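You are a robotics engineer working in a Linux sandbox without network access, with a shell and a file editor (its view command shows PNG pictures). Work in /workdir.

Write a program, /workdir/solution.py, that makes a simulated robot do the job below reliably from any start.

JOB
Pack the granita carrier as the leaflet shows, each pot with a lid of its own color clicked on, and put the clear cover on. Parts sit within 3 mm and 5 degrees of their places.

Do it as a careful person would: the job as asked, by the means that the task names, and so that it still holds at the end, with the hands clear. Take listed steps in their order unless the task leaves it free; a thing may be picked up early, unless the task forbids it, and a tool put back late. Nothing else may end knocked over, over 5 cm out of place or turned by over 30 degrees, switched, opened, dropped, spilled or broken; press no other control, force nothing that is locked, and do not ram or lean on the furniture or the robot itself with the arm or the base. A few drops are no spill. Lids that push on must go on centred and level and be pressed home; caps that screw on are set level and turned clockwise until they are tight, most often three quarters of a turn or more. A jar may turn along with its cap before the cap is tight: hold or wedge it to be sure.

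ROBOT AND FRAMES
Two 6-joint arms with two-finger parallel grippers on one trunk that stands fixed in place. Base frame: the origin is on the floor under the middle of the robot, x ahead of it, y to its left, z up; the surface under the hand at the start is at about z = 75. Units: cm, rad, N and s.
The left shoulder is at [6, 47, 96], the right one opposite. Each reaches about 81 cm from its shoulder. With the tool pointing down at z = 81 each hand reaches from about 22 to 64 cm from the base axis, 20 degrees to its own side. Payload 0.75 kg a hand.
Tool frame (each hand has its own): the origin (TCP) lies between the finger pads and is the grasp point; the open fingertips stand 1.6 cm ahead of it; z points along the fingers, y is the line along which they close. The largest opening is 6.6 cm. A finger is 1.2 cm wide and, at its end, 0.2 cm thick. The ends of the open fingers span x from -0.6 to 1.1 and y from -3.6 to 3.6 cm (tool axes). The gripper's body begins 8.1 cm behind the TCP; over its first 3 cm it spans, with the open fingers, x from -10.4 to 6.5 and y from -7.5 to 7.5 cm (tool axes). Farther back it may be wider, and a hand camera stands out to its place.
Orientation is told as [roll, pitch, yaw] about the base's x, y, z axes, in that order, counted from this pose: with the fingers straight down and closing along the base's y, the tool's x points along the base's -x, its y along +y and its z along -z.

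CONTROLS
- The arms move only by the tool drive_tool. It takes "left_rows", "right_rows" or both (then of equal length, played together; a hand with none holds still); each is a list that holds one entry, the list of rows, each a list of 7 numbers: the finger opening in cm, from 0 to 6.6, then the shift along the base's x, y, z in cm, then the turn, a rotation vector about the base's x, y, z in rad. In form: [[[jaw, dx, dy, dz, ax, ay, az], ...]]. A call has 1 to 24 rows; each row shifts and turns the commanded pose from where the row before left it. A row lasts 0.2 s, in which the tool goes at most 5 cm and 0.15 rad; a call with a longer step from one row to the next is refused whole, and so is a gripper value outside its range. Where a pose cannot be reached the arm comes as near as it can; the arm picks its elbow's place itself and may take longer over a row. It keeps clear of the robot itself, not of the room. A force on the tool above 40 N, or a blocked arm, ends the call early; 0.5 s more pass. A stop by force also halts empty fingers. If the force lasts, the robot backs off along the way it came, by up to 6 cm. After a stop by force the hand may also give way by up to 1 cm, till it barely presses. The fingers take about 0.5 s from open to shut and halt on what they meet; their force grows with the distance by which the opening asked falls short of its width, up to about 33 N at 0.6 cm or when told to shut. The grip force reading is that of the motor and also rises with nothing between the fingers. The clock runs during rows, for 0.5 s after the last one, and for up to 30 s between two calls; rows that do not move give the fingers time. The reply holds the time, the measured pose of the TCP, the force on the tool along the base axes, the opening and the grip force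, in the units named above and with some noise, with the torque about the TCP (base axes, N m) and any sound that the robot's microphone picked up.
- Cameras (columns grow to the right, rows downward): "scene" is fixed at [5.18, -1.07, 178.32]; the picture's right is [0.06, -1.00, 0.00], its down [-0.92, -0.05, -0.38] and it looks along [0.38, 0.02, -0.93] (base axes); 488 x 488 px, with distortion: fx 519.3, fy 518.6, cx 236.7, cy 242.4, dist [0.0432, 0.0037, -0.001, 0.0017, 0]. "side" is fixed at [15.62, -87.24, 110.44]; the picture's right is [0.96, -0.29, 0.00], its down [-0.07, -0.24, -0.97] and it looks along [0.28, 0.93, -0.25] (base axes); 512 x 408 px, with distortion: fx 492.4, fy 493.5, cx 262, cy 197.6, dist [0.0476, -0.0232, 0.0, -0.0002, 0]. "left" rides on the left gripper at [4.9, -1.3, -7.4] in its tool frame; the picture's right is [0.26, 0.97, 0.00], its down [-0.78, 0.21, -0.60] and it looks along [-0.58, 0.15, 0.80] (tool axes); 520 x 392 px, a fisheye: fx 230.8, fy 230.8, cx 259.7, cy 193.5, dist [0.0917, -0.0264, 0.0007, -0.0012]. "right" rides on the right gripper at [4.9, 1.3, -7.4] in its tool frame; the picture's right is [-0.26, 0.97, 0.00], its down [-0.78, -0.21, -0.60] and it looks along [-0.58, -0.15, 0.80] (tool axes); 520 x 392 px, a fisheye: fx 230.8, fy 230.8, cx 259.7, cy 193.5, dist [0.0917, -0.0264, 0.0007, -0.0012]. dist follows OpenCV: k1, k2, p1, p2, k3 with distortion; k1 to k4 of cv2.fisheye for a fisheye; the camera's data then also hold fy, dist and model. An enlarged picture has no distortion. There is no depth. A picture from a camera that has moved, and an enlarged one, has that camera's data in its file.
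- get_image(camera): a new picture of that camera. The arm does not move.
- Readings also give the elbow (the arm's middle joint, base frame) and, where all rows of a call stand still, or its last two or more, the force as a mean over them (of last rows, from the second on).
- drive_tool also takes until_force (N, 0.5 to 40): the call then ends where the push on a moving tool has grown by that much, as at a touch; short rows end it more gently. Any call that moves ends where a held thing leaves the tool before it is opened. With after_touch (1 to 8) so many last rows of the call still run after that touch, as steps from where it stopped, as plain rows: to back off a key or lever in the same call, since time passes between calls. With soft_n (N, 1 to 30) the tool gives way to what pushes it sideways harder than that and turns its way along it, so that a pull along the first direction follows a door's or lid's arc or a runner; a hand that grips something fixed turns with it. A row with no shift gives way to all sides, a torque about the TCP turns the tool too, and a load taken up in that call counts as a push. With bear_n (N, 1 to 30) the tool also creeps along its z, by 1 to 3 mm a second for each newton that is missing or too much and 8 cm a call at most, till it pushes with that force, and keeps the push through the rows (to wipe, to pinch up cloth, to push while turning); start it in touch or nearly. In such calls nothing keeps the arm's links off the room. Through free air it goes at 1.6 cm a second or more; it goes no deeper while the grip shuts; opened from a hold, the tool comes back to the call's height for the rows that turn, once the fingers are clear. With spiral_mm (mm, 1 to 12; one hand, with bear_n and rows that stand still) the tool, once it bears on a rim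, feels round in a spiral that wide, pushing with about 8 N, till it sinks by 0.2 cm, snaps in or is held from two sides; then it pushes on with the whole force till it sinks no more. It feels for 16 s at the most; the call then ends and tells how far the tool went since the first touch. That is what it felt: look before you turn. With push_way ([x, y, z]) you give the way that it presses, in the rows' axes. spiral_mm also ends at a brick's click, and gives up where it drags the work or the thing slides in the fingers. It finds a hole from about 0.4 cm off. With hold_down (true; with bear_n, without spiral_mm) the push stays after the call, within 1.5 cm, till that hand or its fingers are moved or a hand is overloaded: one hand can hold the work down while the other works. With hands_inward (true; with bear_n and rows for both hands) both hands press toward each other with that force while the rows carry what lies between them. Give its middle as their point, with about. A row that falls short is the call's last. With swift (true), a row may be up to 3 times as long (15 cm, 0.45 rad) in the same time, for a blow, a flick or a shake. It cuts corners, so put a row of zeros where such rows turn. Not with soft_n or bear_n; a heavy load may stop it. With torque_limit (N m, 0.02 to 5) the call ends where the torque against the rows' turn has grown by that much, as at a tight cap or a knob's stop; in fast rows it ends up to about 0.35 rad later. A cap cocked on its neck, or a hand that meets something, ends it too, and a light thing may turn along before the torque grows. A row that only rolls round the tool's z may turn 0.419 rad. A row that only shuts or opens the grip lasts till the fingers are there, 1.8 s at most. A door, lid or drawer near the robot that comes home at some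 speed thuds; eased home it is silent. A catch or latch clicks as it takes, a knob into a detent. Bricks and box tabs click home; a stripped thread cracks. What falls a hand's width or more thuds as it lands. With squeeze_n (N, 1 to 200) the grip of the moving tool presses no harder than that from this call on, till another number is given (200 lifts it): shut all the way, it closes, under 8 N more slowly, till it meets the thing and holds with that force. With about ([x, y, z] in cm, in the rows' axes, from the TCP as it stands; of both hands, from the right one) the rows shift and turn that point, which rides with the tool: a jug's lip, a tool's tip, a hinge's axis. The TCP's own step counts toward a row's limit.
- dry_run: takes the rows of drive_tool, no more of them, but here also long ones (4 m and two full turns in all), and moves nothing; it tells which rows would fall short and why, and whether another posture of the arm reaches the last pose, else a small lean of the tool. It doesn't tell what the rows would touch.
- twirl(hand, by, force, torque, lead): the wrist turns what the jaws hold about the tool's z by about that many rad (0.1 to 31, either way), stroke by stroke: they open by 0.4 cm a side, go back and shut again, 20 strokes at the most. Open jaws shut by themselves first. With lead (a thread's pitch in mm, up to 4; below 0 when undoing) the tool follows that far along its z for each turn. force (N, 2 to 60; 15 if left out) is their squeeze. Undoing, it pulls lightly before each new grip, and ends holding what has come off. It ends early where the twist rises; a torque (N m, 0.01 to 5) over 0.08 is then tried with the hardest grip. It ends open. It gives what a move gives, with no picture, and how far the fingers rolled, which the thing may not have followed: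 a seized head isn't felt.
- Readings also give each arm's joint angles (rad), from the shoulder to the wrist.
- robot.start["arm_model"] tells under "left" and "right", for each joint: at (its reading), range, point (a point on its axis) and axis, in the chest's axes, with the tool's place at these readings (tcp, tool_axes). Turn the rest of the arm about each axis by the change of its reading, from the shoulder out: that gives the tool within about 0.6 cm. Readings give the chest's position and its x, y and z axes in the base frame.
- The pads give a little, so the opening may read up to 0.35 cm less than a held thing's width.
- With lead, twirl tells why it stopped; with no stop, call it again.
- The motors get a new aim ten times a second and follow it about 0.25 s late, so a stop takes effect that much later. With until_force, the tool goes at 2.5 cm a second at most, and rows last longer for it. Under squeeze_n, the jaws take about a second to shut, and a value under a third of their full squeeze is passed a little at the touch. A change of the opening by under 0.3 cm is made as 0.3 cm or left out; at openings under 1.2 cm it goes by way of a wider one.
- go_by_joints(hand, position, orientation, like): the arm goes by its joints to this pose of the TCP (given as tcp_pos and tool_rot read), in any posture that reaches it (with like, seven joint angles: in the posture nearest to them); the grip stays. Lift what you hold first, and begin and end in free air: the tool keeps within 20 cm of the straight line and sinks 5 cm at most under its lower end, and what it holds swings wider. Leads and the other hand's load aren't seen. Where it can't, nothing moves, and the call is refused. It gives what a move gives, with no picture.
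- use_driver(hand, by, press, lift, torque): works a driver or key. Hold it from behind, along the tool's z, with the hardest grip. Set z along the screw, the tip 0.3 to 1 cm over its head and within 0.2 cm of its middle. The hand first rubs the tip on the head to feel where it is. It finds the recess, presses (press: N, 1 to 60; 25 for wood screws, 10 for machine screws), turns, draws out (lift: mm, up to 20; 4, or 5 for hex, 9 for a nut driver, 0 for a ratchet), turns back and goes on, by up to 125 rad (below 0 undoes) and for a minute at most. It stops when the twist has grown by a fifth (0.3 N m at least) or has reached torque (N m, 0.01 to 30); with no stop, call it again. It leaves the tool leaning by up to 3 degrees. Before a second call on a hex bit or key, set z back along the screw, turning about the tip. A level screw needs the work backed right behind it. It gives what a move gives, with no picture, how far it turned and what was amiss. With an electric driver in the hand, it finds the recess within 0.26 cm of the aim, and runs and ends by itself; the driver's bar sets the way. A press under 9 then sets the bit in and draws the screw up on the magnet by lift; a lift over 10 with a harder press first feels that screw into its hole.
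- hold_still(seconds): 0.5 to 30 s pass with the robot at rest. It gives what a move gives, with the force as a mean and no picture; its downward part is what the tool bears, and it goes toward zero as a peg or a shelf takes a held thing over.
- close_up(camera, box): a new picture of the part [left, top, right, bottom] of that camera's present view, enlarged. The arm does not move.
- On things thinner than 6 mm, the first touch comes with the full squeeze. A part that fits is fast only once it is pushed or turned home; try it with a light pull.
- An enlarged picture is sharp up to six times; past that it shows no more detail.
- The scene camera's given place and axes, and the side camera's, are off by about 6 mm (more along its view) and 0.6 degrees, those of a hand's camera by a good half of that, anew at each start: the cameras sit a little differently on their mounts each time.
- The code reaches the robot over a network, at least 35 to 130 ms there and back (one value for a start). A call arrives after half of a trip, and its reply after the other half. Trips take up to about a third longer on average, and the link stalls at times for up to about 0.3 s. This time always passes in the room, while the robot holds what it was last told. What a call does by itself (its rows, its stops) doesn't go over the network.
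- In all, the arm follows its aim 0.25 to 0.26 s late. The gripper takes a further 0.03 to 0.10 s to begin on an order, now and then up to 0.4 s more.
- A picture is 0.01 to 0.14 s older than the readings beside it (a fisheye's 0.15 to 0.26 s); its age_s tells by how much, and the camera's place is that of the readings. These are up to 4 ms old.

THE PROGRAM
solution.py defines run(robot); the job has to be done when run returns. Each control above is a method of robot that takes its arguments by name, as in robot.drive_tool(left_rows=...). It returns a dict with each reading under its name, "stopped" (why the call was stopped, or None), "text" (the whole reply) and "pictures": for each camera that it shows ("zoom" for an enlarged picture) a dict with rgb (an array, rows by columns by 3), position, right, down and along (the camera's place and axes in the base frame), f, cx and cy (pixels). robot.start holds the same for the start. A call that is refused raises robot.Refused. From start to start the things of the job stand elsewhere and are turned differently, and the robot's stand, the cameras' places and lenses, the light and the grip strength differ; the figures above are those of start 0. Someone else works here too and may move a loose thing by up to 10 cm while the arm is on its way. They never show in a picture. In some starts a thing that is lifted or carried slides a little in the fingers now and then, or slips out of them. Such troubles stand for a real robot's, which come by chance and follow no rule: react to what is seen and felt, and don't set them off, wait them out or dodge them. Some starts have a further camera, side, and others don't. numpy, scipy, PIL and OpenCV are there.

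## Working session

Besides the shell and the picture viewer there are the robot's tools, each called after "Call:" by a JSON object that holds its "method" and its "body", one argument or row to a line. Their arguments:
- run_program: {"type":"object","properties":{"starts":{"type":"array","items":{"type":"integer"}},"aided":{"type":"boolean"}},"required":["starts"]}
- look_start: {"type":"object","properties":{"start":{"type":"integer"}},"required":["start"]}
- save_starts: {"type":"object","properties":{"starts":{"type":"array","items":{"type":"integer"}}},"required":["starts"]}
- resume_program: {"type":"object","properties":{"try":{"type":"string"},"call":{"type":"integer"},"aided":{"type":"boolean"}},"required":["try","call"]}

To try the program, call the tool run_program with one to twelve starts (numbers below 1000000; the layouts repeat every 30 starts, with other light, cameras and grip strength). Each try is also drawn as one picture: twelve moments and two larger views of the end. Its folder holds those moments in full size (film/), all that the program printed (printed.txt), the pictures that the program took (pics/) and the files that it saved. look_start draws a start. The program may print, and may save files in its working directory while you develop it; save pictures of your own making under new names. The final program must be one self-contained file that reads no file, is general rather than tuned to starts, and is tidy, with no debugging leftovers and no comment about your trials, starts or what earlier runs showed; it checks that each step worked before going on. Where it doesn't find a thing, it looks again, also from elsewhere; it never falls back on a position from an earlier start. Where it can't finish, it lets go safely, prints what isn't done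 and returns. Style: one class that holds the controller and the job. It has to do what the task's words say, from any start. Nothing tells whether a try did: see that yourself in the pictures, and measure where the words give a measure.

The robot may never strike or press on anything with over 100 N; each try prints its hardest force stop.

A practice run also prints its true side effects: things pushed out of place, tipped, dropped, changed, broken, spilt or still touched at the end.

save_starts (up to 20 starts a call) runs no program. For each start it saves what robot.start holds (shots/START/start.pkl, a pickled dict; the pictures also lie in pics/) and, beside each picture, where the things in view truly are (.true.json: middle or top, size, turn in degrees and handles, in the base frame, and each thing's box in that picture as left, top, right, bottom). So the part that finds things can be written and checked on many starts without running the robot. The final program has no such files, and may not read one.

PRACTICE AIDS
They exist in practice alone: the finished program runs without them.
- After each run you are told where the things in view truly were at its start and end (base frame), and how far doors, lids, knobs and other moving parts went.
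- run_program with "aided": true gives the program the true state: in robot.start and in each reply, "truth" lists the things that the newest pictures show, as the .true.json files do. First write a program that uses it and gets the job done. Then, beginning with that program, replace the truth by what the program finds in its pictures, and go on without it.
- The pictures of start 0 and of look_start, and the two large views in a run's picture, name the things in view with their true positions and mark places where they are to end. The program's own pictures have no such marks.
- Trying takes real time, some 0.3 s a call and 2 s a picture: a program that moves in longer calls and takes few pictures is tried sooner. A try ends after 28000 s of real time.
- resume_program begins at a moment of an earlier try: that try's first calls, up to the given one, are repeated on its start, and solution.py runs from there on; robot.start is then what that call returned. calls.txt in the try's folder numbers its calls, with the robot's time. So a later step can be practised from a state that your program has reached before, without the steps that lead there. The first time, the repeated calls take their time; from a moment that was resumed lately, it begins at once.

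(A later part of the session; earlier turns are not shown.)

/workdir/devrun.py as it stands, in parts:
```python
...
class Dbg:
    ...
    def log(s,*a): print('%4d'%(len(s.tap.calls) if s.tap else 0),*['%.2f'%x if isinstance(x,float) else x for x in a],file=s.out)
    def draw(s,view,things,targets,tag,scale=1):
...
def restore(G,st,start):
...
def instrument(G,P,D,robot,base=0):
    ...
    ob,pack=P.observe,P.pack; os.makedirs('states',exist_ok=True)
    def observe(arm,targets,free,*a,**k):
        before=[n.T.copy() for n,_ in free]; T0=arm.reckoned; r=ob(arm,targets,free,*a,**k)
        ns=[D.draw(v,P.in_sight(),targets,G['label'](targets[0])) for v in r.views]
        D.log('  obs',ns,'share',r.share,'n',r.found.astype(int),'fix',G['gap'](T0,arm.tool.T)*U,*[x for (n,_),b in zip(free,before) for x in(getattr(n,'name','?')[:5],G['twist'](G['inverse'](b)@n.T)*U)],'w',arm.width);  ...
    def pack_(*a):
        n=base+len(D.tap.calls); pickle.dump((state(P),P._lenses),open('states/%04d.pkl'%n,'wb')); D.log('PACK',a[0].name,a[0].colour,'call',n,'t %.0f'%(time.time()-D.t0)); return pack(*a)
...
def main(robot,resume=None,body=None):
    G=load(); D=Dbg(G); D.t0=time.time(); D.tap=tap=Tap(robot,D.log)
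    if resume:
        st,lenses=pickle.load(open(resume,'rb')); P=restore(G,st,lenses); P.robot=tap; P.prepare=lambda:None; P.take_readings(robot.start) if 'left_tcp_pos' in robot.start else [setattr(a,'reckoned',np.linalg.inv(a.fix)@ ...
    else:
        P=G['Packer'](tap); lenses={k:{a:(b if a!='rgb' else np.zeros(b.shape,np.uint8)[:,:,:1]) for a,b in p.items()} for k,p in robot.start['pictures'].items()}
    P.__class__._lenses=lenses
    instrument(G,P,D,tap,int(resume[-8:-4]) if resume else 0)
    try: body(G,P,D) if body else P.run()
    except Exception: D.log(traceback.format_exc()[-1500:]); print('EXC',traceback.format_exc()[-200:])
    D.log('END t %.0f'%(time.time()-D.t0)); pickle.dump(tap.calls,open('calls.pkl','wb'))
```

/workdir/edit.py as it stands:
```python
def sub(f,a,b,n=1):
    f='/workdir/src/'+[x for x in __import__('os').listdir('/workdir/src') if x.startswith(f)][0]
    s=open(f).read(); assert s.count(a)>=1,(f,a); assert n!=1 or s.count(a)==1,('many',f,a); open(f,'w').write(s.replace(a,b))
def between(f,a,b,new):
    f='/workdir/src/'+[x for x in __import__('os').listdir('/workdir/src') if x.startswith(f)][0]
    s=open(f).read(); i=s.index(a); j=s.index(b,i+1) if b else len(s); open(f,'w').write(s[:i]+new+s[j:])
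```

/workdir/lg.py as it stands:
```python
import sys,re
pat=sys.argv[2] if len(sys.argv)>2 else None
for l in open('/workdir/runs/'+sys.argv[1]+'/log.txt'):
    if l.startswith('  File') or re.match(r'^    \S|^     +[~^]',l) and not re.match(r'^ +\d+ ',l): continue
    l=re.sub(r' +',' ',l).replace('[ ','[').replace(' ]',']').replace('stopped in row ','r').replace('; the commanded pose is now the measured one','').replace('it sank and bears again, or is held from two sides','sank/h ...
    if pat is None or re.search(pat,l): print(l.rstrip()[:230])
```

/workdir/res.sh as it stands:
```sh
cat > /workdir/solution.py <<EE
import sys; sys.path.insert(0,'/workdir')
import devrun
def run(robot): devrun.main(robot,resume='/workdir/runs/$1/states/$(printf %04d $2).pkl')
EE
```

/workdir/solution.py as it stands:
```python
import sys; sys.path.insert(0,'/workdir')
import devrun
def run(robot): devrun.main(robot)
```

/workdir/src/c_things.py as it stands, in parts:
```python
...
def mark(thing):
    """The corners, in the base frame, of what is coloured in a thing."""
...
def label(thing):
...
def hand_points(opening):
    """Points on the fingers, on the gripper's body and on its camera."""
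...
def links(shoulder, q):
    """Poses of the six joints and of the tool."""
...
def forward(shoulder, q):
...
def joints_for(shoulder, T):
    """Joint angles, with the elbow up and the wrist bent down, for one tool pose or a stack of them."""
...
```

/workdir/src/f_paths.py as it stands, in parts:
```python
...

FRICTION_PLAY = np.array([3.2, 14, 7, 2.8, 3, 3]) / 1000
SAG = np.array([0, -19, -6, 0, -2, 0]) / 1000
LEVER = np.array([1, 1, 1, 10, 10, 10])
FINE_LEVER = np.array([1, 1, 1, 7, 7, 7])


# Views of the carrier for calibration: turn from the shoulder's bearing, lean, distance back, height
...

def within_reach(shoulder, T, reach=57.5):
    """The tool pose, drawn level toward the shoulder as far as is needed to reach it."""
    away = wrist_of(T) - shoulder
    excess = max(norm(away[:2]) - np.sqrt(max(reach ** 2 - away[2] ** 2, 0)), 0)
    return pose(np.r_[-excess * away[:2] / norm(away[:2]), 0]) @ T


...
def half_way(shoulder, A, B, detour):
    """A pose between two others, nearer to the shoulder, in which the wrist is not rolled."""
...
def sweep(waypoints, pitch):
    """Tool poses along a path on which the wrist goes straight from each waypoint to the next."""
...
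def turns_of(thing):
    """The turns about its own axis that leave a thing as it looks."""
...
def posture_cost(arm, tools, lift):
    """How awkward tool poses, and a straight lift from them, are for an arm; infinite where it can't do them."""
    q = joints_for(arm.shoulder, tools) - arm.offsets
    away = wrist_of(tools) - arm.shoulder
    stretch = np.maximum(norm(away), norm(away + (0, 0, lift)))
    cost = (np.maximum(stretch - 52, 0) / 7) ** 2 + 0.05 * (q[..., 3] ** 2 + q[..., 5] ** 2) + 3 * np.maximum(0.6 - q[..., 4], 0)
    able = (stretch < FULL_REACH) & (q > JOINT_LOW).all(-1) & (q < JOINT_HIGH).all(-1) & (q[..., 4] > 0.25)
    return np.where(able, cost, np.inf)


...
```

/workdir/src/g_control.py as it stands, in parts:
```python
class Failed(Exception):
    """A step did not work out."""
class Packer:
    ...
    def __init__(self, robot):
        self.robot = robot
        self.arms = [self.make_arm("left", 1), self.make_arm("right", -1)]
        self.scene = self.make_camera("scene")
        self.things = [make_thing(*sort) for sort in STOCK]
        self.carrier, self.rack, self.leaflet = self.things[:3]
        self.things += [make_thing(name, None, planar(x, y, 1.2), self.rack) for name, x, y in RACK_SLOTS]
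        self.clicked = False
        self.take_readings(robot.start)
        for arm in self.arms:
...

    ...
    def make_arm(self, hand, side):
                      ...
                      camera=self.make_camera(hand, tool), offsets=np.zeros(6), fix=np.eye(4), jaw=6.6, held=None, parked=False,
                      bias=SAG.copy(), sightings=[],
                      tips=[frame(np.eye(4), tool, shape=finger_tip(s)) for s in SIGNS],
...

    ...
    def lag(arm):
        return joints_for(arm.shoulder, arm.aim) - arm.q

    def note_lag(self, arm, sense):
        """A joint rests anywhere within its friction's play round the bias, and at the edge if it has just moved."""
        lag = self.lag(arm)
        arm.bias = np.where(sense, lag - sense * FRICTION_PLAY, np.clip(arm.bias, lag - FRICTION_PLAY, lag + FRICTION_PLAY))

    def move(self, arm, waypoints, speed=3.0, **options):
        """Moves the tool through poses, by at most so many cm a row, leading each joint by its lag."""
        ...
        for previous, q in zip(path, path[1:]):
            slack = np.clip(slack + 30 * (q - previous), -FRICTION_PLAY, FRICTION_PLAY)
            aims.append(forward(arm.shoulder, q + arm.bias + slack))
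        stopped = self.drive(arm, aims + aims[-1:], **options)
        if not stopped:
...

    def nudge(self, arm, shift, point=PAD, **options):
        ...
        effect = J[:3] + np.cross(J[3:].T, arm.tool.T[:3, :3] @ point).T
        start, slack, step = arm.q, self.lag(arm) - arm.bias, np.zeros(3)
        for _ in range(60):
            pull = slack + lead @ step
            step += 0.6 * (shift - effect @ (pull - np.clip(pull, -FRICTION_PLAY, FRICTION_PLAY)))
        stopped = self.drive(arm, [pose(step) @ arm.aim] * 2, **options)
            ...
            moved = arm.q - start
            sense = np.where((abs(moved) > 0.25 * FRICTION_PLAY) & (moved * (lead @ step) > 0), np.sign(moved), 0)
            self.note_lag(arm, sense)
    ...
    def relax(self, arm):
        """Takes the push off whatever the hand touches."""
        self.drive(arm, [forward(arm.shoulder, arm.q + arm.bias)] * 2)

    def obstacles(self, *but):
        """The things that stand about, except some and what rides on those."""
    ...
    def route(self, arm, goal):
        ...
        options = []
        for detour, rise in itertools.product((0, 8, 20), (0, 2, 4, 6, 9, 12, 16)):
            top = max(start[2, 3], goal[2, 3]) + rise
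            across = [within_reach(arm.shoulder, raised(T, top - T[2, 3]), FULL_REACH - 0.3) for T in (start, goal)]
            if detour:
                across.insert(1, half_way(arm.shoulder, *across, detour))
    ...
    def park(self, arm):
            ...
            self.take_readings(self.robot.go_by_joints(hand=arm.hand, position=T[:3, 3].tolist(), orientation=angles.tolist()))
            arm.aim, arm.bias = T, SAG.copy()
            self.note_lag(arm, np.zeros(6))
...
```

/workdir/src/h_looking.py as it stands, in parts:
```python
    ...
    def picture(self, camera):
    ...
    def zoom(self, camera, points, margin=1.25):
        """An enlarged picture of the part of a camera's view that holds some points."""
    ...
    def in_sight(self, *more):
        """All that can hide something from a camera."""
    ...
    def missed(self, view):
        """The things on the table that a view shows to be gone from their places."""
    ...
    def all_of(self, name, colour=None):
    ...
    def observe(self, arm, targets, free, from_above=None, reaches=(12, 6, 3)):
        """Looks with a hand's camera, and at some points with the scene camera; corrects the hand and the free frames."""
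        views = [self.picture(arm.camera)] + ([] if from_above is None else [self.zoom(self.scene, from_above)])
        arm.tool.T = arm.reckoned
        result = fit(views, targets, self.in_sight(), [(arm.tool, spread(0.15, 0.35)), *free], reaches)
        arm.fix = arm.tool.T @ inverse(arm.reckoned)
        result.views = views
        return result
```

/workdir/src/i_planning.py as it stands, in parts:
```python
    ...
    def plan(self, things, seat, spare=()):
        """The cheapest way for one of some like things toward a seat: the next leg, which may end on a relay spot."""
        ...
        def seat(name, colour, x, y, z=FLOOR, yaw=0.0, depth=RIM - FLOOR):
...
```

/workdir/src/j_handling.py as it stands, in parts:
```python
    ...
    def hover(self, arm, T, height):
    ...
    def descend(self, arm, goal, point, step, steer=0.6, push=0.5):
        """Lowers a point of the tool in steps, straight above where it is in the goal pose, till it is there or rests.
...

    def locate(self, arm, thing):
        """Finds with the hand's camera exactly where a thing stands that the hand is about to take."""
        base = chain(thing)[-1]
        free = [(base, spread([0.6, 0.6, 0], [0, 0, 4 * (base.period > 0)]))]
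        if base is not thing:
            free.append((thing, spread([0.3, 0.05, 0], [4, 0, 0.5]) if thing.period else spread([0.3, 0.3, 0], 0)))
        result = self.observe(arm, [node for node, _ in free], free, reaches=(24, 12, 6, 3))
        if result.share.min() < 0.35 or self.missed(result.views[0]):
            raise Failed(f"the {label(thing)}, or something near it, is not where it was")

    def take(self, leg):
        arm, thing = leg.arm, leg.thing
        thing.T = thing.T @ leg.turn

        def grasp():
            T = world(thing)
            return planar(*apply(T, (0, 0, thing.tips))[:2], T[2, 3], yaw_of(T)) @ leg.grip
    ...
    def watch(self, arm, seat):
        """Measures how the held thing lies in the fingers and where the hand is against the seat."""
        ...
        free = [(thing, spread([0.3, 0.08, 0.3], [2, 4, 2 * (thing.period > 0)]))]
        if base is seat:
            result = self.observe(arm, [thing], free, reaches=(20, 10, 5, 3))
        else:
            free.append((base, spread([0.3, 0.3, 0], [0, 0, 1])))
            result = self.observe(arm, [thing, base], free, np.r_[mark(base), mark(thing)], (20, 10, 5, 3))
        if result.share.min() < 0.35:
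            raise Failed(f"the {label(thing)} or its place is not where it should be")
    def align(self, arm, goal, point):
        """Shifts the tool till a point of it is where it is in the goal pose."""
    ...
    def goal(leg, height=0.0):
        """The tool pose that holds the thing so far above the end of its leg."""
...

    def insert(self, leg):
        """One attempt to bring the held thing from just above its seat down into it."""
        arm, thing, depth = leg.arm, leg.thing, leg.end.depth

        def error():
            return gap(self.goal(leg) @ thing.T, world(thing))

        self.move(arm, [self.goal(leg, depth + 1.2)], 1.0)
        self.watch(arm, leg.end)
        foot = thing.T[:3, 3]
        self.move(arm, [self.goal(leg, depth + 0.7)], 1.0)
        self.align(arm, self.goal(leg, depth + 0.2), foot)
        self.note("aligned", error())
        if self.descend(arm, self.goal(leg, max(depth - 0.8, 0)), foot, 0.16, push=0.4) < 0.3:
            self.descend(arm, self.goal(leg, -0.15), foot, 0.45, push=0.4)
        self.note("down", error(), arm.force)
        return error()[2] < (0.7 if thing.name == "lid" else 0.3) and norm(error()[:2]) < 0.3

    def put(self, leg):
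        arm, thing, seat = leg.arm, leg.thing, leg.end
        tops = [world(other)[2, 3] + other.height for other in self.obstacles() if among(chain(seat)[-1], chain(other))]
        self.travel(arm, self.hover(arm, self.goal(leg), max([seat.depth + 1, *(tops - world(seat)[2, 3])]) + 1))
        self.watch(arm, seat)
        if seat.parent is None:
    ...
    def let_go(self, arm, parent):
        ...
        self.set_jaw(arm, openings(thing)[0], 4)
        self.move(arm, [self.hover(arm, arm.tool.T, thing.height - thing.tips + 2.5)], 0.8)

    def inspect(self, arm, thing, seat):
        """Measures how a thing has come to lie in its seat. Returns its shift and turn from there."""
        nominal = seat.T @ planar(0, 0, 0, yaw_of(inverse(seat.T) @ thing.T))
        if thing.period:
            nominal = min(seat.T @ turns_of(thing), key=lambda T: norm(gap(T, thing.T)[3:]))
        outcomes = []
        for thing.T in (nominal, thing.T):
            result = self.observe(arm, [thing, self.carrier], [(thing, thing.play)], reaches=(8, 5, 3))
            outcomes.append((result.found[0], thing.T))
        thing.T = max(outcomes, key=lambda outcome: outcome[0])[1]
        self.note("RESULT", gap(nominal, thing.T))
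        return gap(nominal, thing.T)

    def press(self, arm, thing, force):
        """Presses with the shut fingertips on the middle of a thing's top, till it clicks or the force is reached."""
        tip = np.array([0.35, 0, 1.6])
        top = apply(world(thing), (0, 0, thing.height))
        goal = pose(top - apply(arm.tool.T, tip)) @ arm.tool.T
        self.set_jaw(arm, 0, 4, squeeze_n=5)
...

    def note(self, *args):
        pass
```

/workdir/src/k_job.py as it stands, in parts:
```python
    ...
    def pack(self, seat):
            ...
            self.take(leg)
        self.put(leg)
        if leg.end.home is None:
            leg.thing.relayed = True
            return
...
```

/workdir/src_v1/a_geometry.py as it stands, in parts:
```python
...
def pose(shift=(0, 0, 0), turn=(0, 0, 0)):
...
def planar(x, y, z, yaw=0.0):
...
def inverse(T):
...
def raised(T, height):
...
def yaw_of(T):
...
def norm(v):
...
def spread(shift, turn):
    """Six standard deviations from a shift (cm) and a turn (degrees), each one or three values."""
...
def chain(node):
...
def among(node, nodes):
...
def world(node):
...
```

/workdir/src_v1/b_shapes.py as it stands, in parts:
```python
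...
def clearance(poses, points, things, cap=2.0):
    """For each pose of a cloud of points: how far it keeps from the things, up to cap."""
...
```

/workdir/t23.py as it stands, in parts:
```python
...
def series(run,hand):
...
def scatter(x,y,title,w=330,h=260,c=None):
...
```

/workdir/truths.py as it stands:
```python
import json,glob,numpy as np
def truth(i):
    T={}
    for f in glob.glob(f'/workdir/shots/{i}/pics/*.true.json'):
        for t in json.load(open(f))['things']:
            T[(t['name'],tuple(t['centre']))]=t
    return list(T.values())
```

```bash
cd /workdir && python3 lg.py 022_start0 | tail -42 | cut -c1-200; ls runs/022_start0/states runs/022_start5/states; cat t22.py | head -40
```

```text
 560 leg freezer pack right 7.50 0.25 [50. -14.56 76.]
 562 obs [77] share [0.95] n [53] fix [0.12 0.03 0.1 0.06 -0.02 0.] freez [-1.96 -0.46 0. -0. 0. -0.29] w 3.76
 564 obs [78] share [0.72] n [59] fix [-0.05 0.07 2.54 0.4 -0.03 0.] freez [0.84 -1.08 0. -0. -0. -0.22] w 3.76
 571 gripped [-0.07 -0.1 -0.] 1.75
 575 obs [79, 80] share [0.68 0.93] n [73 571] fix [0.27 0.23 -0.9 0.36 0.03 0.26] freez [-0.65 -0.45 2.59 -0.29 0.04 0.34] carri [0.03 0.02 0. -0. -0. 0.01] w 1.75
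 578 obs [81, 82] share [0.54 0.94] n [68 606] fix [1.02 -0.22 -0.37 0.17 -0.17 0.02] freez [-0.16 0.03 0.36 -0.16 0.04 0.03] carri [-0.02 -0.02 0. 0. -0. -0.02] w 1.75
 582 aligned [0.13 0.57 34.56 -0.12 0.41 0.53]
 596 down [1.27 0.68 -0.31 -0.11 -0.06 0.19] [8.2 8.2 7.8]
 599 obs [83] share [0.91 0.87] n [42 219] fix [1.19 0.57 -0.67 0.03 -0.03 0.02] freez [0.38 0.39 0.21 -1.05 0.31 -0.12] w 2.43
 600 obs [84] share [0.78 0.88] n [47 199] fix [0.93 -0.03 -0.25 0.16 -0.12 0.01] freez [2.08 0.14 -2.39 0.56 -2.16 0.09] w 2.43
 600 RESULT [-1. 3.23 -2.7 2.23 0.46 0.28]
 600 PACK freezer pack None call 600 t 535
 600 leg freezer pack right 0.00 0.91 [30.4 -1.2 75.]
 602 obs [85] share [1.] n [50] fix [0.14 0.03 0.01 -0. -0. 0.] freez [-2.26 -0.52 -0. 0. -0. -0.05] w 3.84
 604 obs [86] share [0.72] n [68] fix [-0.01 -0.03 0.55 0.48 0.37 -0.] freez [0.12 0.45 -0. -0. -0. 0.16] w 3.84
 610 gripped [0.05 0.14 -0.08] 1.75
 613 obs [87] share [0.91] n [42] fix [-0. -0. 0. 0. -0. -0.] freez [0.02 -0. 1. 0.31 0.11 -0.46] w 1.75
 621 PACK freezer pack None call 621 t 554
 621 leg freezer pack left 22.50 0.53 [53. 5.62 76.]
 625 obs [88] share [0.73] n [45] fix [0.12 0.13 1.79 -0.1 0.26 0.] freez [2.13 -1.92 -0. 0. 0. -0.14] w 3.76
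 627 obs [89] share [0.65] n [49] fix [0.04 0.02 1.74 -0.01 0.37 0.] freez [0.31 -0.64 -0. 0. -0. -0.02] w 3.76
 632 gripped [0.04 0.01 -0.05] 1.75
 636 obs [90, 91] share [0.77 0.92] n [77 675] fix [1.13 1.12 -0.28 -0.49 0.12 -0.08] freez [-0.44 0.36 -0.48 0.09 0.29 0.59] carri [0.04 0.06 0. 0. 0. -0.01] w 1.75
 639 obs [92, 93] share [0.88 0.89] n [73 589] fix [2.19 0.6 1.49 -0.71 -0.11 0.04] freez [-0.13 0.09 0.02 0.09 0.06 0.07] carri [0.08 -0.06 -0. 0. 0. 0.02] w 1.75
 644 aligned [-0.29 -0.35 34.09 -0.19 0.12 -0.11]
 658 down [1.81 -1.07 0.76 -0.59 -0.79 0.53] [11.6 -12.3 2.7]
 661 obs [94] share [0.94 0.86] n [48 239] fix [1.77 1.08 -0.14 -0.4 0.05 -0.12] freez [0.53 -0.28 -0.79 -0.14 -0.1 0.49] w 2.43
 662 obs [95] share [0.94 0.83] n [48 223] fix [1.71 0.77 0.32 -0.37 0.06 -0.07] freez [-0.03 -0.05 -2.58 -0.47 -0.17 -0.07] w 2.43
 662 RESULT [0.28 0.53 -0.79 0.1 -0.14 0.49]
 662 PACK spoon packet None call 662 t 589
 662 leg spoon packet right 37.50 1.69 [58.52 -5.52 76.]
 664 FAILED there is no free way for the arm
 668 PACK spoon packet None call 668 t 595
 668 leg spoon packet right 37.50 1.69 [58.52 -5.52 76.]
 668 FAILED there is no free way for the arm
 672 PACK spoon packet None call 672 t 599
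 672 leg spoon packet right 37.50 1.69 [58.52 -5.52 76.]
 672 FAILED there is no free way for the arm
 672 Traceback (most recent call last):
program.Failed: there is no free way for the arm

 672 END t 599
runs/022_start0/states:
0065.pkl
0108.pkl
0149.pkl
0247.pkl
0311.pkl
0331.pkl
0423.pkl
0489.pkl
0513.pkl
0560.pkl
0600.pkl
0621.pkl
0662.pkl
0668.pkl
0672.pkl

runs/022_start5/states:
0068.pkl
0074.pkl
0112.pkl
0149.pkl
0157.pkl
0166.pkl
0205.pkl
0242.pkl
0293.pkl
0344.pkl
0381.pkl
0392.pkl
0412.pkl
0452.pkl
0475.pkl
0516.pkl
0526.pkl
0534.pkl
import pickle,time,sys,glob,os
os.environ['OMP_NUM_THREADS']=os.environ['OPENBLAS_NUM_THREADS']='1'
exec(''.join(open(f).read() for f in sorted(glob.glob('/workdir/src/*.py'))))
from truths import truth
from lib import draw,sheet
ims=[]
for i in map(int,sys.argv[1:]):
    st=pickle.load(open(f'shots/{i}/start.pkl','rb')); P=Packer(Record(start=st))
    t=[t for t in truth(i) if t['name']=='carrier base'][0]; P.things.append(make_thing('carrier',None,planar(*t['centre'][:2],75,t['yaw']*DEG)))
    v=make_view(st['pictures']['scene'],P.scene); v.tint=table_tint(v); L=[make_thing('leaflet',None,T) for T in guesses(v,make_thing('leaflet'),P.in_sight(),6)]
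    G0=[(l.T[:2,3].round(0).tolist(),round(yaw_of(l.T)/DEG)) for l in L]
    R=[P.place_on_table(v,l,(6,3)) for l in L]
    print(i,t['centre'][:2],[(g,round(r,2)) for g,r in zip(G0,R)][:4])
    ims.append(draw(v,None,L[:1],P.in_sight(*L[:1]),s=1))
sheet(ims,3)
```

```bash
cd /workdir && cat > off.py <<'EOF'
"""offline: load a saved state"""
import os,sys,glob,pickle,time
import devrun, numpy as np
src=''.join(open(f).read() for f in sorted(glob.glob('/workdir/src/*.py'))); G={'__name__':'program'}; exec(compile(src,'all.py','exec'),G); open('/workdir/all.py','w').write(src); globals().update({k:v for k,v in G.items() if k[0]!='_'})
np.set_printoptions(precision=2,suppress=True,linewidth=200)
def load(run,call):
    st,lenses=pickle.load(open('/workdir/runs/%s/states/%04d.pkl'%(run,call),'rb')); return devrun.restore(G,st,lenses)
EOF
cat > t25.py <<'EOF'
from off import *
P=load('022_start0',668); seat=P.todo[0]; leg=P.plan(P.all_of('spoon packet'),seat); arm=leg.arm; thing=leg.thing
T=world(thing)@leg.turn@leg.grip; print(T, leg.cost); goal=P.hover(arm,T,thing.height-thing.tips+4)
print('q goal',joints_for(arm.shoulder,goal),'q start',joints_for(arm.shoulder,arm.tool.T),JOINT_LOW,JOINT_HIGH)
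print('q end',joints_for(arm.shoulder,world(leg.end)@leg.end_turn@leg.grip))
start=arm.tool.T
for detour,rise in itertools.product((0,8,20),(0,4,16)):
    top=max(start[2,3],goal[2,3])+rise
    across=[within_reach(arm.shoulder,raised(T,top-T[2,3]),FULL_REACH-.3) for T in (start,goal)]
    if detour: across.insert(1,half_way(arm.shoulder,*across,detour))
    poses=sweep(across,2.); q=joints_for(arm.shoulder,poses)-arm.offsets
    print(detour,rise,abs(np.diff(q,axis=0)).max(0),q.min(0),q.max(0))
EOF
python3 t25.py
```

```text
[[  0.09   0.99  -0.07  29.43]
 [  0.79  -0.12  -0.6  -11.85]
 [ -0.61  -0.    -0.79  80.69]
 [  0.     0.     0.     1.  ]] 1.6909833668708227
q goal [ 1.09  0.78  1.16 -0.23  1.82  2.79] q start [-0.19 -0.58  2.03  0.06  1.67 -0.22] [-3.05 -1.81  0.2  -3.05 -1.83 -3.05] [3.05 1.22 3.1  3.05 2.2  3.05]
q end [ 0.46  0.95  1.    0.69  0.91 -1.33]
0 0 [0.1  0.11 0.18 0.04 0.1  0.16] [-0.17 -0.58  0.64 -0.42  1.58 -0.17] [ 1.11  0.67  2.04 -0.    2.45  2.64]
0 4 [0.1  0.1  0.16 0.04 0.09 0.15] [-0.17 -0.56  0.64 -0.44  1.71 -0.16] [ 1.11  0.59  1.89 -0.    2.53  2.6 ]
0 16 [0.08 0.07 0.1  0.04 0.06 0.12] [-0.17 -0.4   0.64 -0.65  2.1  -0.13] [1.11 0.32 1.36 0.01 2.76 2.35]
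8 0 [0.1  0.06 0.1  0.03 0.06 0.08] [-0.17 -0.61  0.64 -0.46  1.52 -0.17] [ 1.11  0.67  2.08 -0.    2.45  2.64]
8 4 [0.1  0.05 0.09 0.03 0.06 0.08] [-0.17 -0.6   0.64 -0.48  1.66 -0.16] [ 1.11  0.59  1.94 -0.    2.53  2.6 ]
8 16 [0.1  0.04 0.06 0.03 0.04 0.07] [-0.17 -0.5   0.64 -0.65  2.08 -0.13] [1.11 0.32 1.47 0.01 2.76 2.35]
20 0 [0.14 0.07 0.13 0.03 0.07 0.1 ] [-0.17 -0.88  0.64 -0.45  1.59 -0.22] [ 1.11  0.67  2.24 -0.    2.45  2.64]
20 4 [0.15 0.07 0.12 0.03 0.07 0.1 ] [-0.17 -0.88  0.64 -0.46  1.74 -0.23] [1.11 0.59 2.1  0.   2.53 2.6 ]
20 16 [0.29 0.06 0.09 0.04 0.05 0.21] [-0.17 -0.8   0.64 -0.65  2.18 -0.31] [1.11 0.32 1.61 0.02 2.76 2.35]
```

```bash
cd /workdir && cat > t26.py <<'EOF'
from t23 import *
def gravity(sh,q):
    L=links(sh,q); pts=[(L[1][:3,3]+L[2][:3,3])/2,(L[2][:3,3]+L[3][:3,3])/2,L[4][:3,3]*.6+L[6][:3,3]*.4]; m=[1.5,1.2,1.2]; first=[1,2,4]
    return np.array([sum(mm*np.cross(p-L[j][:3,3],[0,0,-1])@L[j][:3,JOINT_AXES[j]] for p,mm,f in zip(pts,m,first) if j<=f+ (f==4)) for j in range(6)])/10
rows=[]
for run,hand in (('022_start0','left'),('022_start0','right'),('022_start5','right'),('022_start5','left'),('021_start3','right')):
    S=series(run,hand); dq=np.r_[np.zeros((1,6)),np.diff(S[:,1:7],axis=0)]; sh=np.array([6,47.*(1 if hand=='left' else -1),96]); g=np.array([gravity(sh,q) for q in S[:,1:7]])
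    ims=[]
    for j in (1,2,4):
        ok=(abs(dq[:,j])>.004)&(S[:,3]>.75)
        ims.append(scatter(g[ok,j],S[ok,7+j],'%s j%d'%(hand,j),h=200,c=[(0,0,255) if d>0 else (255,0,0) for d in dq[ok,j]]))
    rows.append(np.hstack(ims))
cv2.imwrite('pics/m.png',np.vstack(rows))
EOF
python3 t26.py
```

```text
Traceback (most recent call last):
  File "/workdir/t26.py", line 11, in <module>
    ims.append(scatter(g[ok,j],S[ok,7+j],'%s j%d'%(hand,j),h=200,c=[(0,0,255) if d>0 else (255,0,0) for d in dq[ok,j]]))
               ~~~~~~~^^^^^^^^^^^^^^^^^^^^^^^^^^^^^^^^^^^^^^^^^^^^^^^^^^^^^^^^^^^^^^^^^^^^^^^^^^^^^^^^^^^^^^^^^^^^^^^^^
  File "/workdir/t23.py", line 21, in scatter
    im=np.full((h,w,3),255,np.uint8); lo=np.percentile([x,y],.3,axis=1); hi=np.percentile([x,y],99.7,axis=1)
                                         ~~~~~~~~~~~~~^^^^^^^^^^^^^^^^^
IndexError: index -1 is out of bounds for axis 0 with size 0
```

View /workdir/pics/m.png

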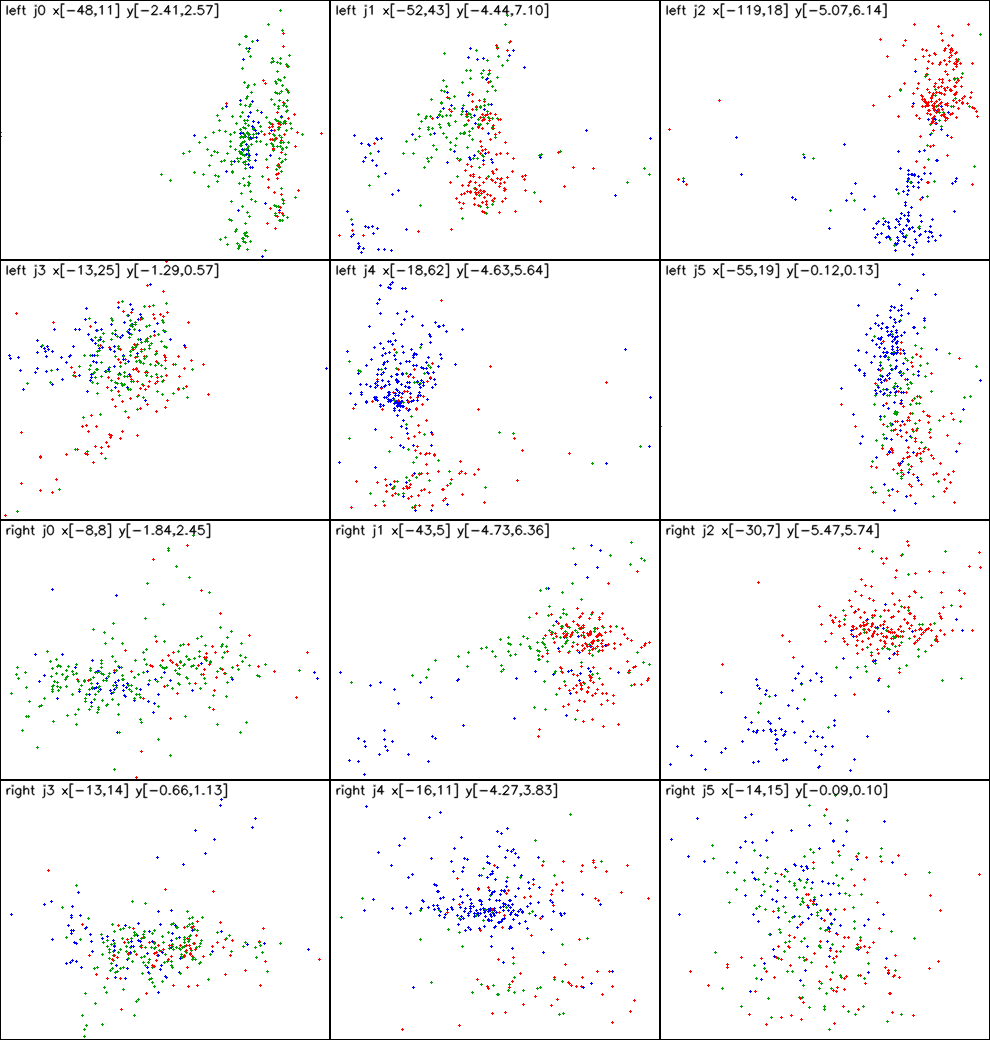

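```bash
cd /workdir && sed -i "s/,('021_start3','right')//" t26.py && python3 t26.py
```

```text
(no output)
```

View /workdir/pics/m.png

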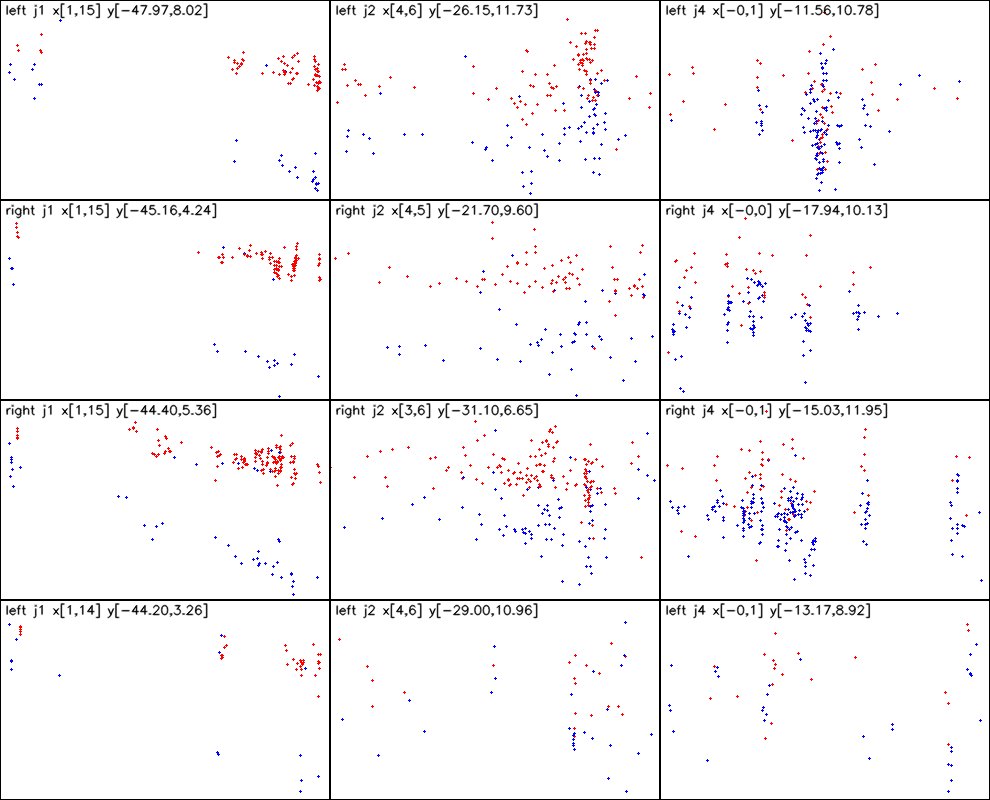

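```bash
cd /workdir && cat > t27.py <<'EOF'
from t23 import *
import os
for run in sorted(os.listdir('runs')):
  if not os.path.exists('runs/%s/calls.pkl'%run): continue
  for hand in ('left','right'):
    try: S=series(run,hand)
    except Exception as e: continue
    if len(S)<15: continue
    dq=np.r_[np.zeros((1,6)),np.diff(S[:,1:7],axis=0)]; q=S[:,1:7]; g=(9.6*np.sin(q[:,1]+.196)+5.4*np.sin(q[:,1]+q[:,2]))/15
    out=[]
    for j in range(6):
        ok=(abs(dq[:,j])>.004)&(S[:,3]>.75)&(g>.55); s=np.sign(dq[:,j])
        m=(-25*g+s*(4+12.5*g)) if j==1 else 0*g
        r=S[:,7+j]-m
        out.append('%5.1f/%5.1f'%tuple(np.median(r[ok&(s==k)]) if (ok&(s==k)).sum()>2 else np.nan for k in (1,-1)))
    print(run,hand[0],len(S),' | '.join(out))
EOF
python3 t27.py
```

```text
008_start5 r 169   1.4/ -2.3 |   0.2/ -2.5 |  -4.0/-13.7 |   2.3/  2.0 |   1.1/ -1.2 |  -0.9/  0.1
010_start5 r 295   4.2/ -0.9 |  -1.0/  9.9 |  -0.0/-11.8 |   1.4/ -1.7 |  -1.2/ -5.7 |   2.3/  0.1
011_start6 r 151   2.2/ -1.9 |   1.3/ 30.9 |  -3.7/-19.1 |   5.3/ -2.0 |   1.4/ -4.2 |   1.2/ -0.0
013_start5 r 38   0.7/ -0.6 |  -2.1/  nan |   3.2/-10.4 |   3.1/ -0.4 |   1.1/ -3.3 |   3.0/ -5.6
022_start0 l 353   2.8/ -1.7 |  -1.1/ -4.8 |   1.1/-12.4 |   2.0/ -2.4 |  -0.3/ -3.5 |   2.5/ -1.8
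022_start0 r 177   0.6/ -1.8 |  -0.3/ -1.7 |  -0.8/-12.0 |   4.0/  0.1 |   0.6/ -5.4 |   4.1/ -2.1
022_start5 l 70   1.0/ -0.8 |  -0.5/ -1.9 |  -0.8/-12.0 |   2.4/ -1.3 |  -0.1/ -2.8 |  -1.9/ -0.7
022_start5 r 324   2.0/ -2.5 |   0.9/ -0.8 |  -4.7/-16.0 |   1.4/  0.2 |   2.8/ -2.4 |   1.0/ -1.4
```

```bash
cd /workdir && rm -rf src_v2 && cp -r src src_v2 && python3 - <<'EOF'
from edit import *
between('f_','FRICTION_PLAY =','LEVER =','')
sub('f_','''FINE_LEVER = np.array([1, 1, 1, 7, 7, 7])

''','')
sub('f_','''def within_reach(''','''def load_of(q):
    """The share of its greatest load that the shoulder bears."""
    return max(0.64 * np.sin(q[1] + 0.196) + 0.36 * np.sin(q[1] + q[2]), 0.0)


def sag(q):
    """By how much the motors' aim has to lead the joints against the arm's weight."""
    return np.array([0, -25.5 * load_of(q), -7, 0, -1.2, 0]) / 1000


def friction_play(q):
    """How far the aim can go to either side of that before a joint follows."""
    return np.array([2.8, 4 + 13.3 * load_of(q), 6.4, 2.4, 2.6, 2.4]) / 1000


def within_reach(''')
sub('f_','''    cost = (np.maximum(stretch - 52, 0) / 7) ** 2 + 0.05 * (q[..., 3] ** 2 + q[..., 5] ** 2) + 3 * np.maximum(0.6 - q[..., 4], 0)
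''','''    cost = ((np.maximum(stretch - 52, 0) / 7) ** 2 + (np.maximum(stretch - 57, 0) / 2) ** 2
            + 0.05 * (q[..., 3] ** 2 + q[..., 5] ** 2) + 3 * np.maximum(0.6 - q[..., 4], 0))
''')
sub('g_','bias=SAG.copy(), sightings','bias=np.zeros(6), sightings')
sub('g_','return joints_for(arm.shoulder, arm.aim) - arm.q\n','return joints_for(arm.shoulder, arm.aim) - arm.q - sag(arm.q)\n')
sub('g_','''        lag = self.lag(arm)
        arm.bias = np.where(sense, lag - sense * FRICTION_PLAY, np.clip(arm.bias, lag - FRICTION_PLAY, lag + FRICTION_PLAY))
''','''        lag, play = self.lag(arm), friction_play(arm.q)
        arm.bias = np.where(sense, lag - sense * play, np.clip(arm.bias, lag - play, lag + play))
''')
sub('g_','''            slack = np.clip(slack + 30 * (q - previous), -FRICTION_PLAY, FRICTION_PLAY)
            aims.append(forward(arm.shoulder, q + arm.bias + slack))
''','''            slack = np.clip(slack + 30 * (q - previous), -friction_play(q), friction_play(q))
            aims.append(forward(arm.shoulder, q + sag(q) + arm.bias + slack))
''')
sub('g_','''        start, slack, step = arm.q, self.lag(arm) - arm.bias, np.zeros(3)
''','''        start, slack, play, step = arm.q, self.lag(arm) - arm.bias, friction_play(arm.q), np.zeros(3)
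''')
sub('g_','np.clip(pull, -FRICTION_PLAY, FRICTION_PLAY)','np.clip(pull, -play, play)')
sub('g_','0.25 * FRICTION_PLAY','0.25 * play')
sub('g_','arm.q + arm.bias)] * 2)','arm.q + sag(arm.q) + arm.bias)] * 2)')
sub('g_','arm.aim, arm.bias = T, SAG.copy()','arm.aim, arm.bias = T, np.zeros(6)')
sub('g_','''        for detour, rise in itertools.product((0, 8, 20), (0, 2, 4, 6, 9, 12, 16)):
            top = max(start[2, 3], goal[2, 3]) + rise
            across = [within_reach(arm.shoulder, raised(T, top - T[2, 3]), FULL_REACH - 0.3) for T in (start, goal)]
''','''        low, high = sorted((start[2, 3], goal[2, 3]))
        levels = [*(high + np.array([0, 2, 4, 6, 9, 12, 16])), *np.arange(low, high - 2, 3)[::-1]]
        for detour, level in itertools.product((0, 8, 20), levels):
            across = [within_reach(arm.shoulder, raised(T, max(level - T[2, 3], 0)), FULL_REACH - 0.3) for T in (start, goal)]
''')
between('h_','    def observe(',None,'''    def observe(self, arm, views, targets, free, reaches):
        """Corrects the hand's pose, and some free frames, by the outlines of targets in fresh views."""
        arm.tool.T = arm.reckoned
        result = fit(views, targets, self.in_sight(), [(arm.tool, spread(0.15, 0.35)), *free], reaches)
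        arm.fix = arm.tool.T @ inverse(arm.reckoned)
        return result
''')
between('j_','    def locate(','    def take(','''    def locate(self, arm, thing):
        """Finds with the hand's camera exactly where a thing stands that the hand is about to take."""
        base, view = chain(thing)[-1], self.picture(arm.camera)
        free = [(base, spread([0.6, 0.6, 0], [0, 0, 4 * (base.period > 0)]))]
        if base is not thing:
            free.append((thing, spread([0.3, 0.05, 0], [4, 0, 0.5]) if thing.period else spread([0.3, 0.3, 0], 0)))
        result = self.observe(arm, [view], [node for node, _ in free], free, (24, 12, 6, 3))
        if result.share[0] < 0.35:
            raise Failed(f"the {label(base)} is not where it was")
        gone = [other for other in self.missed(view)
                if norm(gap(arm.tool.T, other.T)[:2]) < 20 and not among(other, self.doubted)]
        if gone:
            self.doubted += gone
            raise Failed(f"the {label(gone[0])} seems to have been moved")

''')
sub('j_','''        if base is seat:
            result = self.observe(arm, [thing], free, reaches=(20, 10, 5, 3))
        else:
            free.append((base, spread([0.3, 0.3, 0], [0, 0, 1])))
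            result = self.observe(arm, [thing, base], free, np.r_[mark(base), mark(thing)], (20, 10, 5, 3))
''','''        views = [self.picture(arm.camera)]
        if base is not seat:
            free.append((base, spread([0.3, 0.3, 0], [0, 0, 1])))
            views.append(self.zoom(self.scene, np.r_[mark(base), mark(thing)]))
        result = self.observe(arm, views, [node for node, _ in free], free, (20, 10, 5, 3))
''')
sub('g_','        self.clicked = False\n        self.take','        self.clicked, self.doubted = False, []\n        self.take')
between('j_','    def insert(','    def put(','''    def insert(self, leg):
        """One attempt to bring the held thing from just above its seat down into it. True if it can be let go."""
        arm, thing, depth = leg.arm, leg.thing, leg.end.depth

        def error():
            return gap(self.goal(leg) @ thing.T, world(thing))

        self.move(arm, [self.goal(leg, depth + 1.2)], 1.0)
        self.watch(arm, leg.end)
        foot = thing.T[:3, 3]
        self.move(arm, [self.goal(leg, depth + 0.7)], 1.0)
        self.align(arm, self.goal(leg, depth + 0.2), foot)
        self.note("aligned", error())
        if self.descend(arm, self.goal(leg, max(depth - 1.0, 0)), foot, 0.16, push=0.5) < 0.3:
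            self.descend(arm, self.goal(leg, -0.15), foot, 0.45, push=0.45)
        self.note("down", error(), arm.force)
        if thing.period and 0.3 < error()[2] < depth - 0.7:
            self.watch(arm, leg.end)
            self.note("part way", error())
            return error()[2] + np.ptp(thing.points[:, 0]) / 2 * norm(error()[3:5]) < depth - 0.6
        return error()[2] < (0.7 if thing.name == "lid" else 0.3) and norm(error()[:2]) < 0.3

''')
between('j_','    def inspect(','    def press(','''    def inspect(self, arm, thing, seat):
        """Measures how a thing has come to lie in its seat. Returns its shift and turn from there."""
        nominal = seat.T @ planar(0, 0, 0, yaw_of(inverse(seat.T) @ thing.T))
        starts = [nominal, thing.T]
        if thing.period:
            nominal = min(seat.T @ turns_of(thing), key=lambda T: norm(gap(T, thing.T)[3:]))
            starts = [nominal, thing.T, raised(nominal, 0.8), raised(nominal, 1.6)]
        views, outcomes = [self.picture(arm.camera), self.zoom(self.scene, mark(self.carrier))], []
        self.observe(arm, views, [self.carrier], [(self.carrier, spread([0.3, 0.3, 0], [0, 0, 1]))], (12, 6, 3))
        for thing.T in starts:
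            result = fit(views, [thing], self.in_sight(), [(thing, thing.play)], (8, 5, 3))
            outcomes.append((result.found[0] * result.share[0], thing.T))
        thing.T = max(outcomes, key=lambda outcome: outcome[0])[1]
        self.note("RESULT", gap(nominal, thing.T), [(round(a), round(10 * gap(nominal, T)[2], 1)) for a, T in outcomes])
        self.show(views, [thing, self.carrier])
        return gap(nominal, thing.T)

''')
sub('j_','''    def note(self, *args):
        pass
''','''    def note(self, *args):
        pass

    def show(self, *args):
        pass
''')
sub('j_','''        self.move(arm, [self.hover(arm, arm.tool.T, thing.height - thing.tips + 2.5)], 0.8)
''','''        above = self.hover(arm, arm.tool.T, thing.height - thing.tips + 2.5)
        aside = within_reach(arm.shoulder, above @ pose((0, -3 * arm.side, 0)), FULL_REACH - 0.1)
        free = thing.period and clearance(aside, hand_points(round(arm.jaw, 1)), self.obstacles())[0] > 1
        self.move(arm, [above, aside] if free and parent is self.carrier else [above], 0.8)
''')
sub('k_','''        self.put(leg)
''','''        self.put(leg)
        self.doubted = []
''')
EOF
python3 - <<'EOF'
s=open('/workdir/devrun.py').read()
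a=s.index('    def observe(arm'); b=s.index('    def pack_(')
s=s[:a]+'''    def observe(arm,views,targets,free,*a,**k):
        before=[n.T.copy() for n,_ in free]; T0=arm.reckoned; r=ob(arm,views,targets,free,*a,**k)
        ns=[D.draw(v,P.in_sight(),targets,G['label'](targets[0])) for v in views] if targets[0] is not P.carrier or len(targets)>1 else []
        D.log('  obs',ns,'share',r.share,'n',r.found.astype(int),'fix',G['gap'](T0,arm.tool.T)*U,*[x for (n,_),b in zip(free,before) for x in(getattr(n,'name','?')[:5],G['twist'](G['inverse'](b)@n.T)*U)],'w',arm.width); return r
    P.show=lambda views,targets:D.log('  show',[D.draw(v,P.in_sight(),targets,G['label'](targets[0])) for v in views])
'''+s[b:]
s=s.replace("P.prepare=lambda:None;","P.prepare=lambda:None; P.doubted=[]; [setattr(a,'bias',a.bias-G['sag'](a.q)) for a in P.arms if int(resume.split('/')[-3][:3])<23];")
open('/workdir/devrun.py','w').write(s)
EOF
python3 t25.py | head -3; bash res.sh 022_start5 516
```

```text
[[  0.09   0.99  -0.07  29.43]
 [  0.79  -0.12  -0.6  -11.85]
 [ -0.61  -0.    -0.79  80.69]
```

Call:
{"method": "resume_program", "body": {
  "try": "022_start5",
  "call": 516
}}

```text
start 5: the program ran to its end; ended at 883 s after 130 calls; force stops 0; side effects: none; picture: runs/023_start5/film.png
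truly, at the start (base frame, cm): carrier base middle [51.3, -13.9, 77.1], turned -79.0 degrees; long divider middle [36.9, -13.0, 77.8], turned -90.0 degrees; short divider middle [32.1, -6.4, 77.8], turned -90.0 degrees; freezer pack middle [40.1, -31.5, 78.1], turned 172.0 degrees; short divider middle [32.1, -19.6, 77.8], turned -90.0 degrees; freezer pack middle [54.7, -30.8, 78.1], turned -5.0 degrees; spoon packet middle [33.5, -42.5, 77.8], turned 92.0 degrees; granita pot middle [60.7, 30.4, 77.7], turned -150.0 degrees; granita pot middle [59.3, 12.1, 77.7], turned 84.0 degrees; granita pot middle [74.6, 20.4, 77.7], turned -102.0 degrees; granita pot middle [49.7, 9.8, 77.7], turned -168.0 degrees; granita pot middle [50.1, 28.3, 77.7], turned -87.0 degrees; granita pot middle [61.3, 22.6, 77.7], turned -68.0 degrees; carrier cover middle [49.5, -43.9, 79.3], turned -1.0 degrees; pot lid middle [49.0, 18.3, 75.8], turned 6.0 degrees; pot lid middle [29.7, 6.0, 75.8], turned 142.0 degrees
truly, at the end (base frame, cm): carrier base middle [51.3, -13.8, 77.1], turned -79.0 degrees; long divider middle [50.3, -14.0, 77.6], turned -79.0 degrees; short divider middle [50.9, -16.9, 77.6], turned -169.0 degrees; freezer pack middle [48.3, -4.0, 79.1], turned -170.0 degrees; short divider middle [49.7, -11.1, 77.6], turned -169.0 degrees; freezer pack middle [52.2, -24.0, 79.1], turned 11.0 degrees; spoon packet middle [57.3, -12.7, 78.8], turned -79.0 degrees; granita pot middle [35.2, 12.7, 77.2], turned -158.0 degrees; granita pot middle [48.5, -20.6, 78.7], turned 16.0 degrees; granita pot middle [74.6, 20.4, 77.7], turned -102.0 degrees; granita pot middle [54.5, -19.4, 78.7], turned 84.0 degrees; granita pot middle [47.3, -14.7, 78.7], turned 156.0 degrees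; granita pot middle [53.5, -13.6, 78.7], turned -115.0 degrees; carrier cover middle [49.5, -43.9, 79.3], turned -1.0 degrees; pot lid middle [49.0, 18.3, 75.8], turned 6.0 degrees; pot lid middle [29.7, 6.0, 75.8], turned 142.0 degrees
EXC rogram.py", line 1515, in recover
    self.survey()
    ~~~~~~~~~~~^^
  File "program.py", line 1107, in survey
    raise Failed("not found: " + ", ".join(lost))
program.Failed: not found: yellow pot
```

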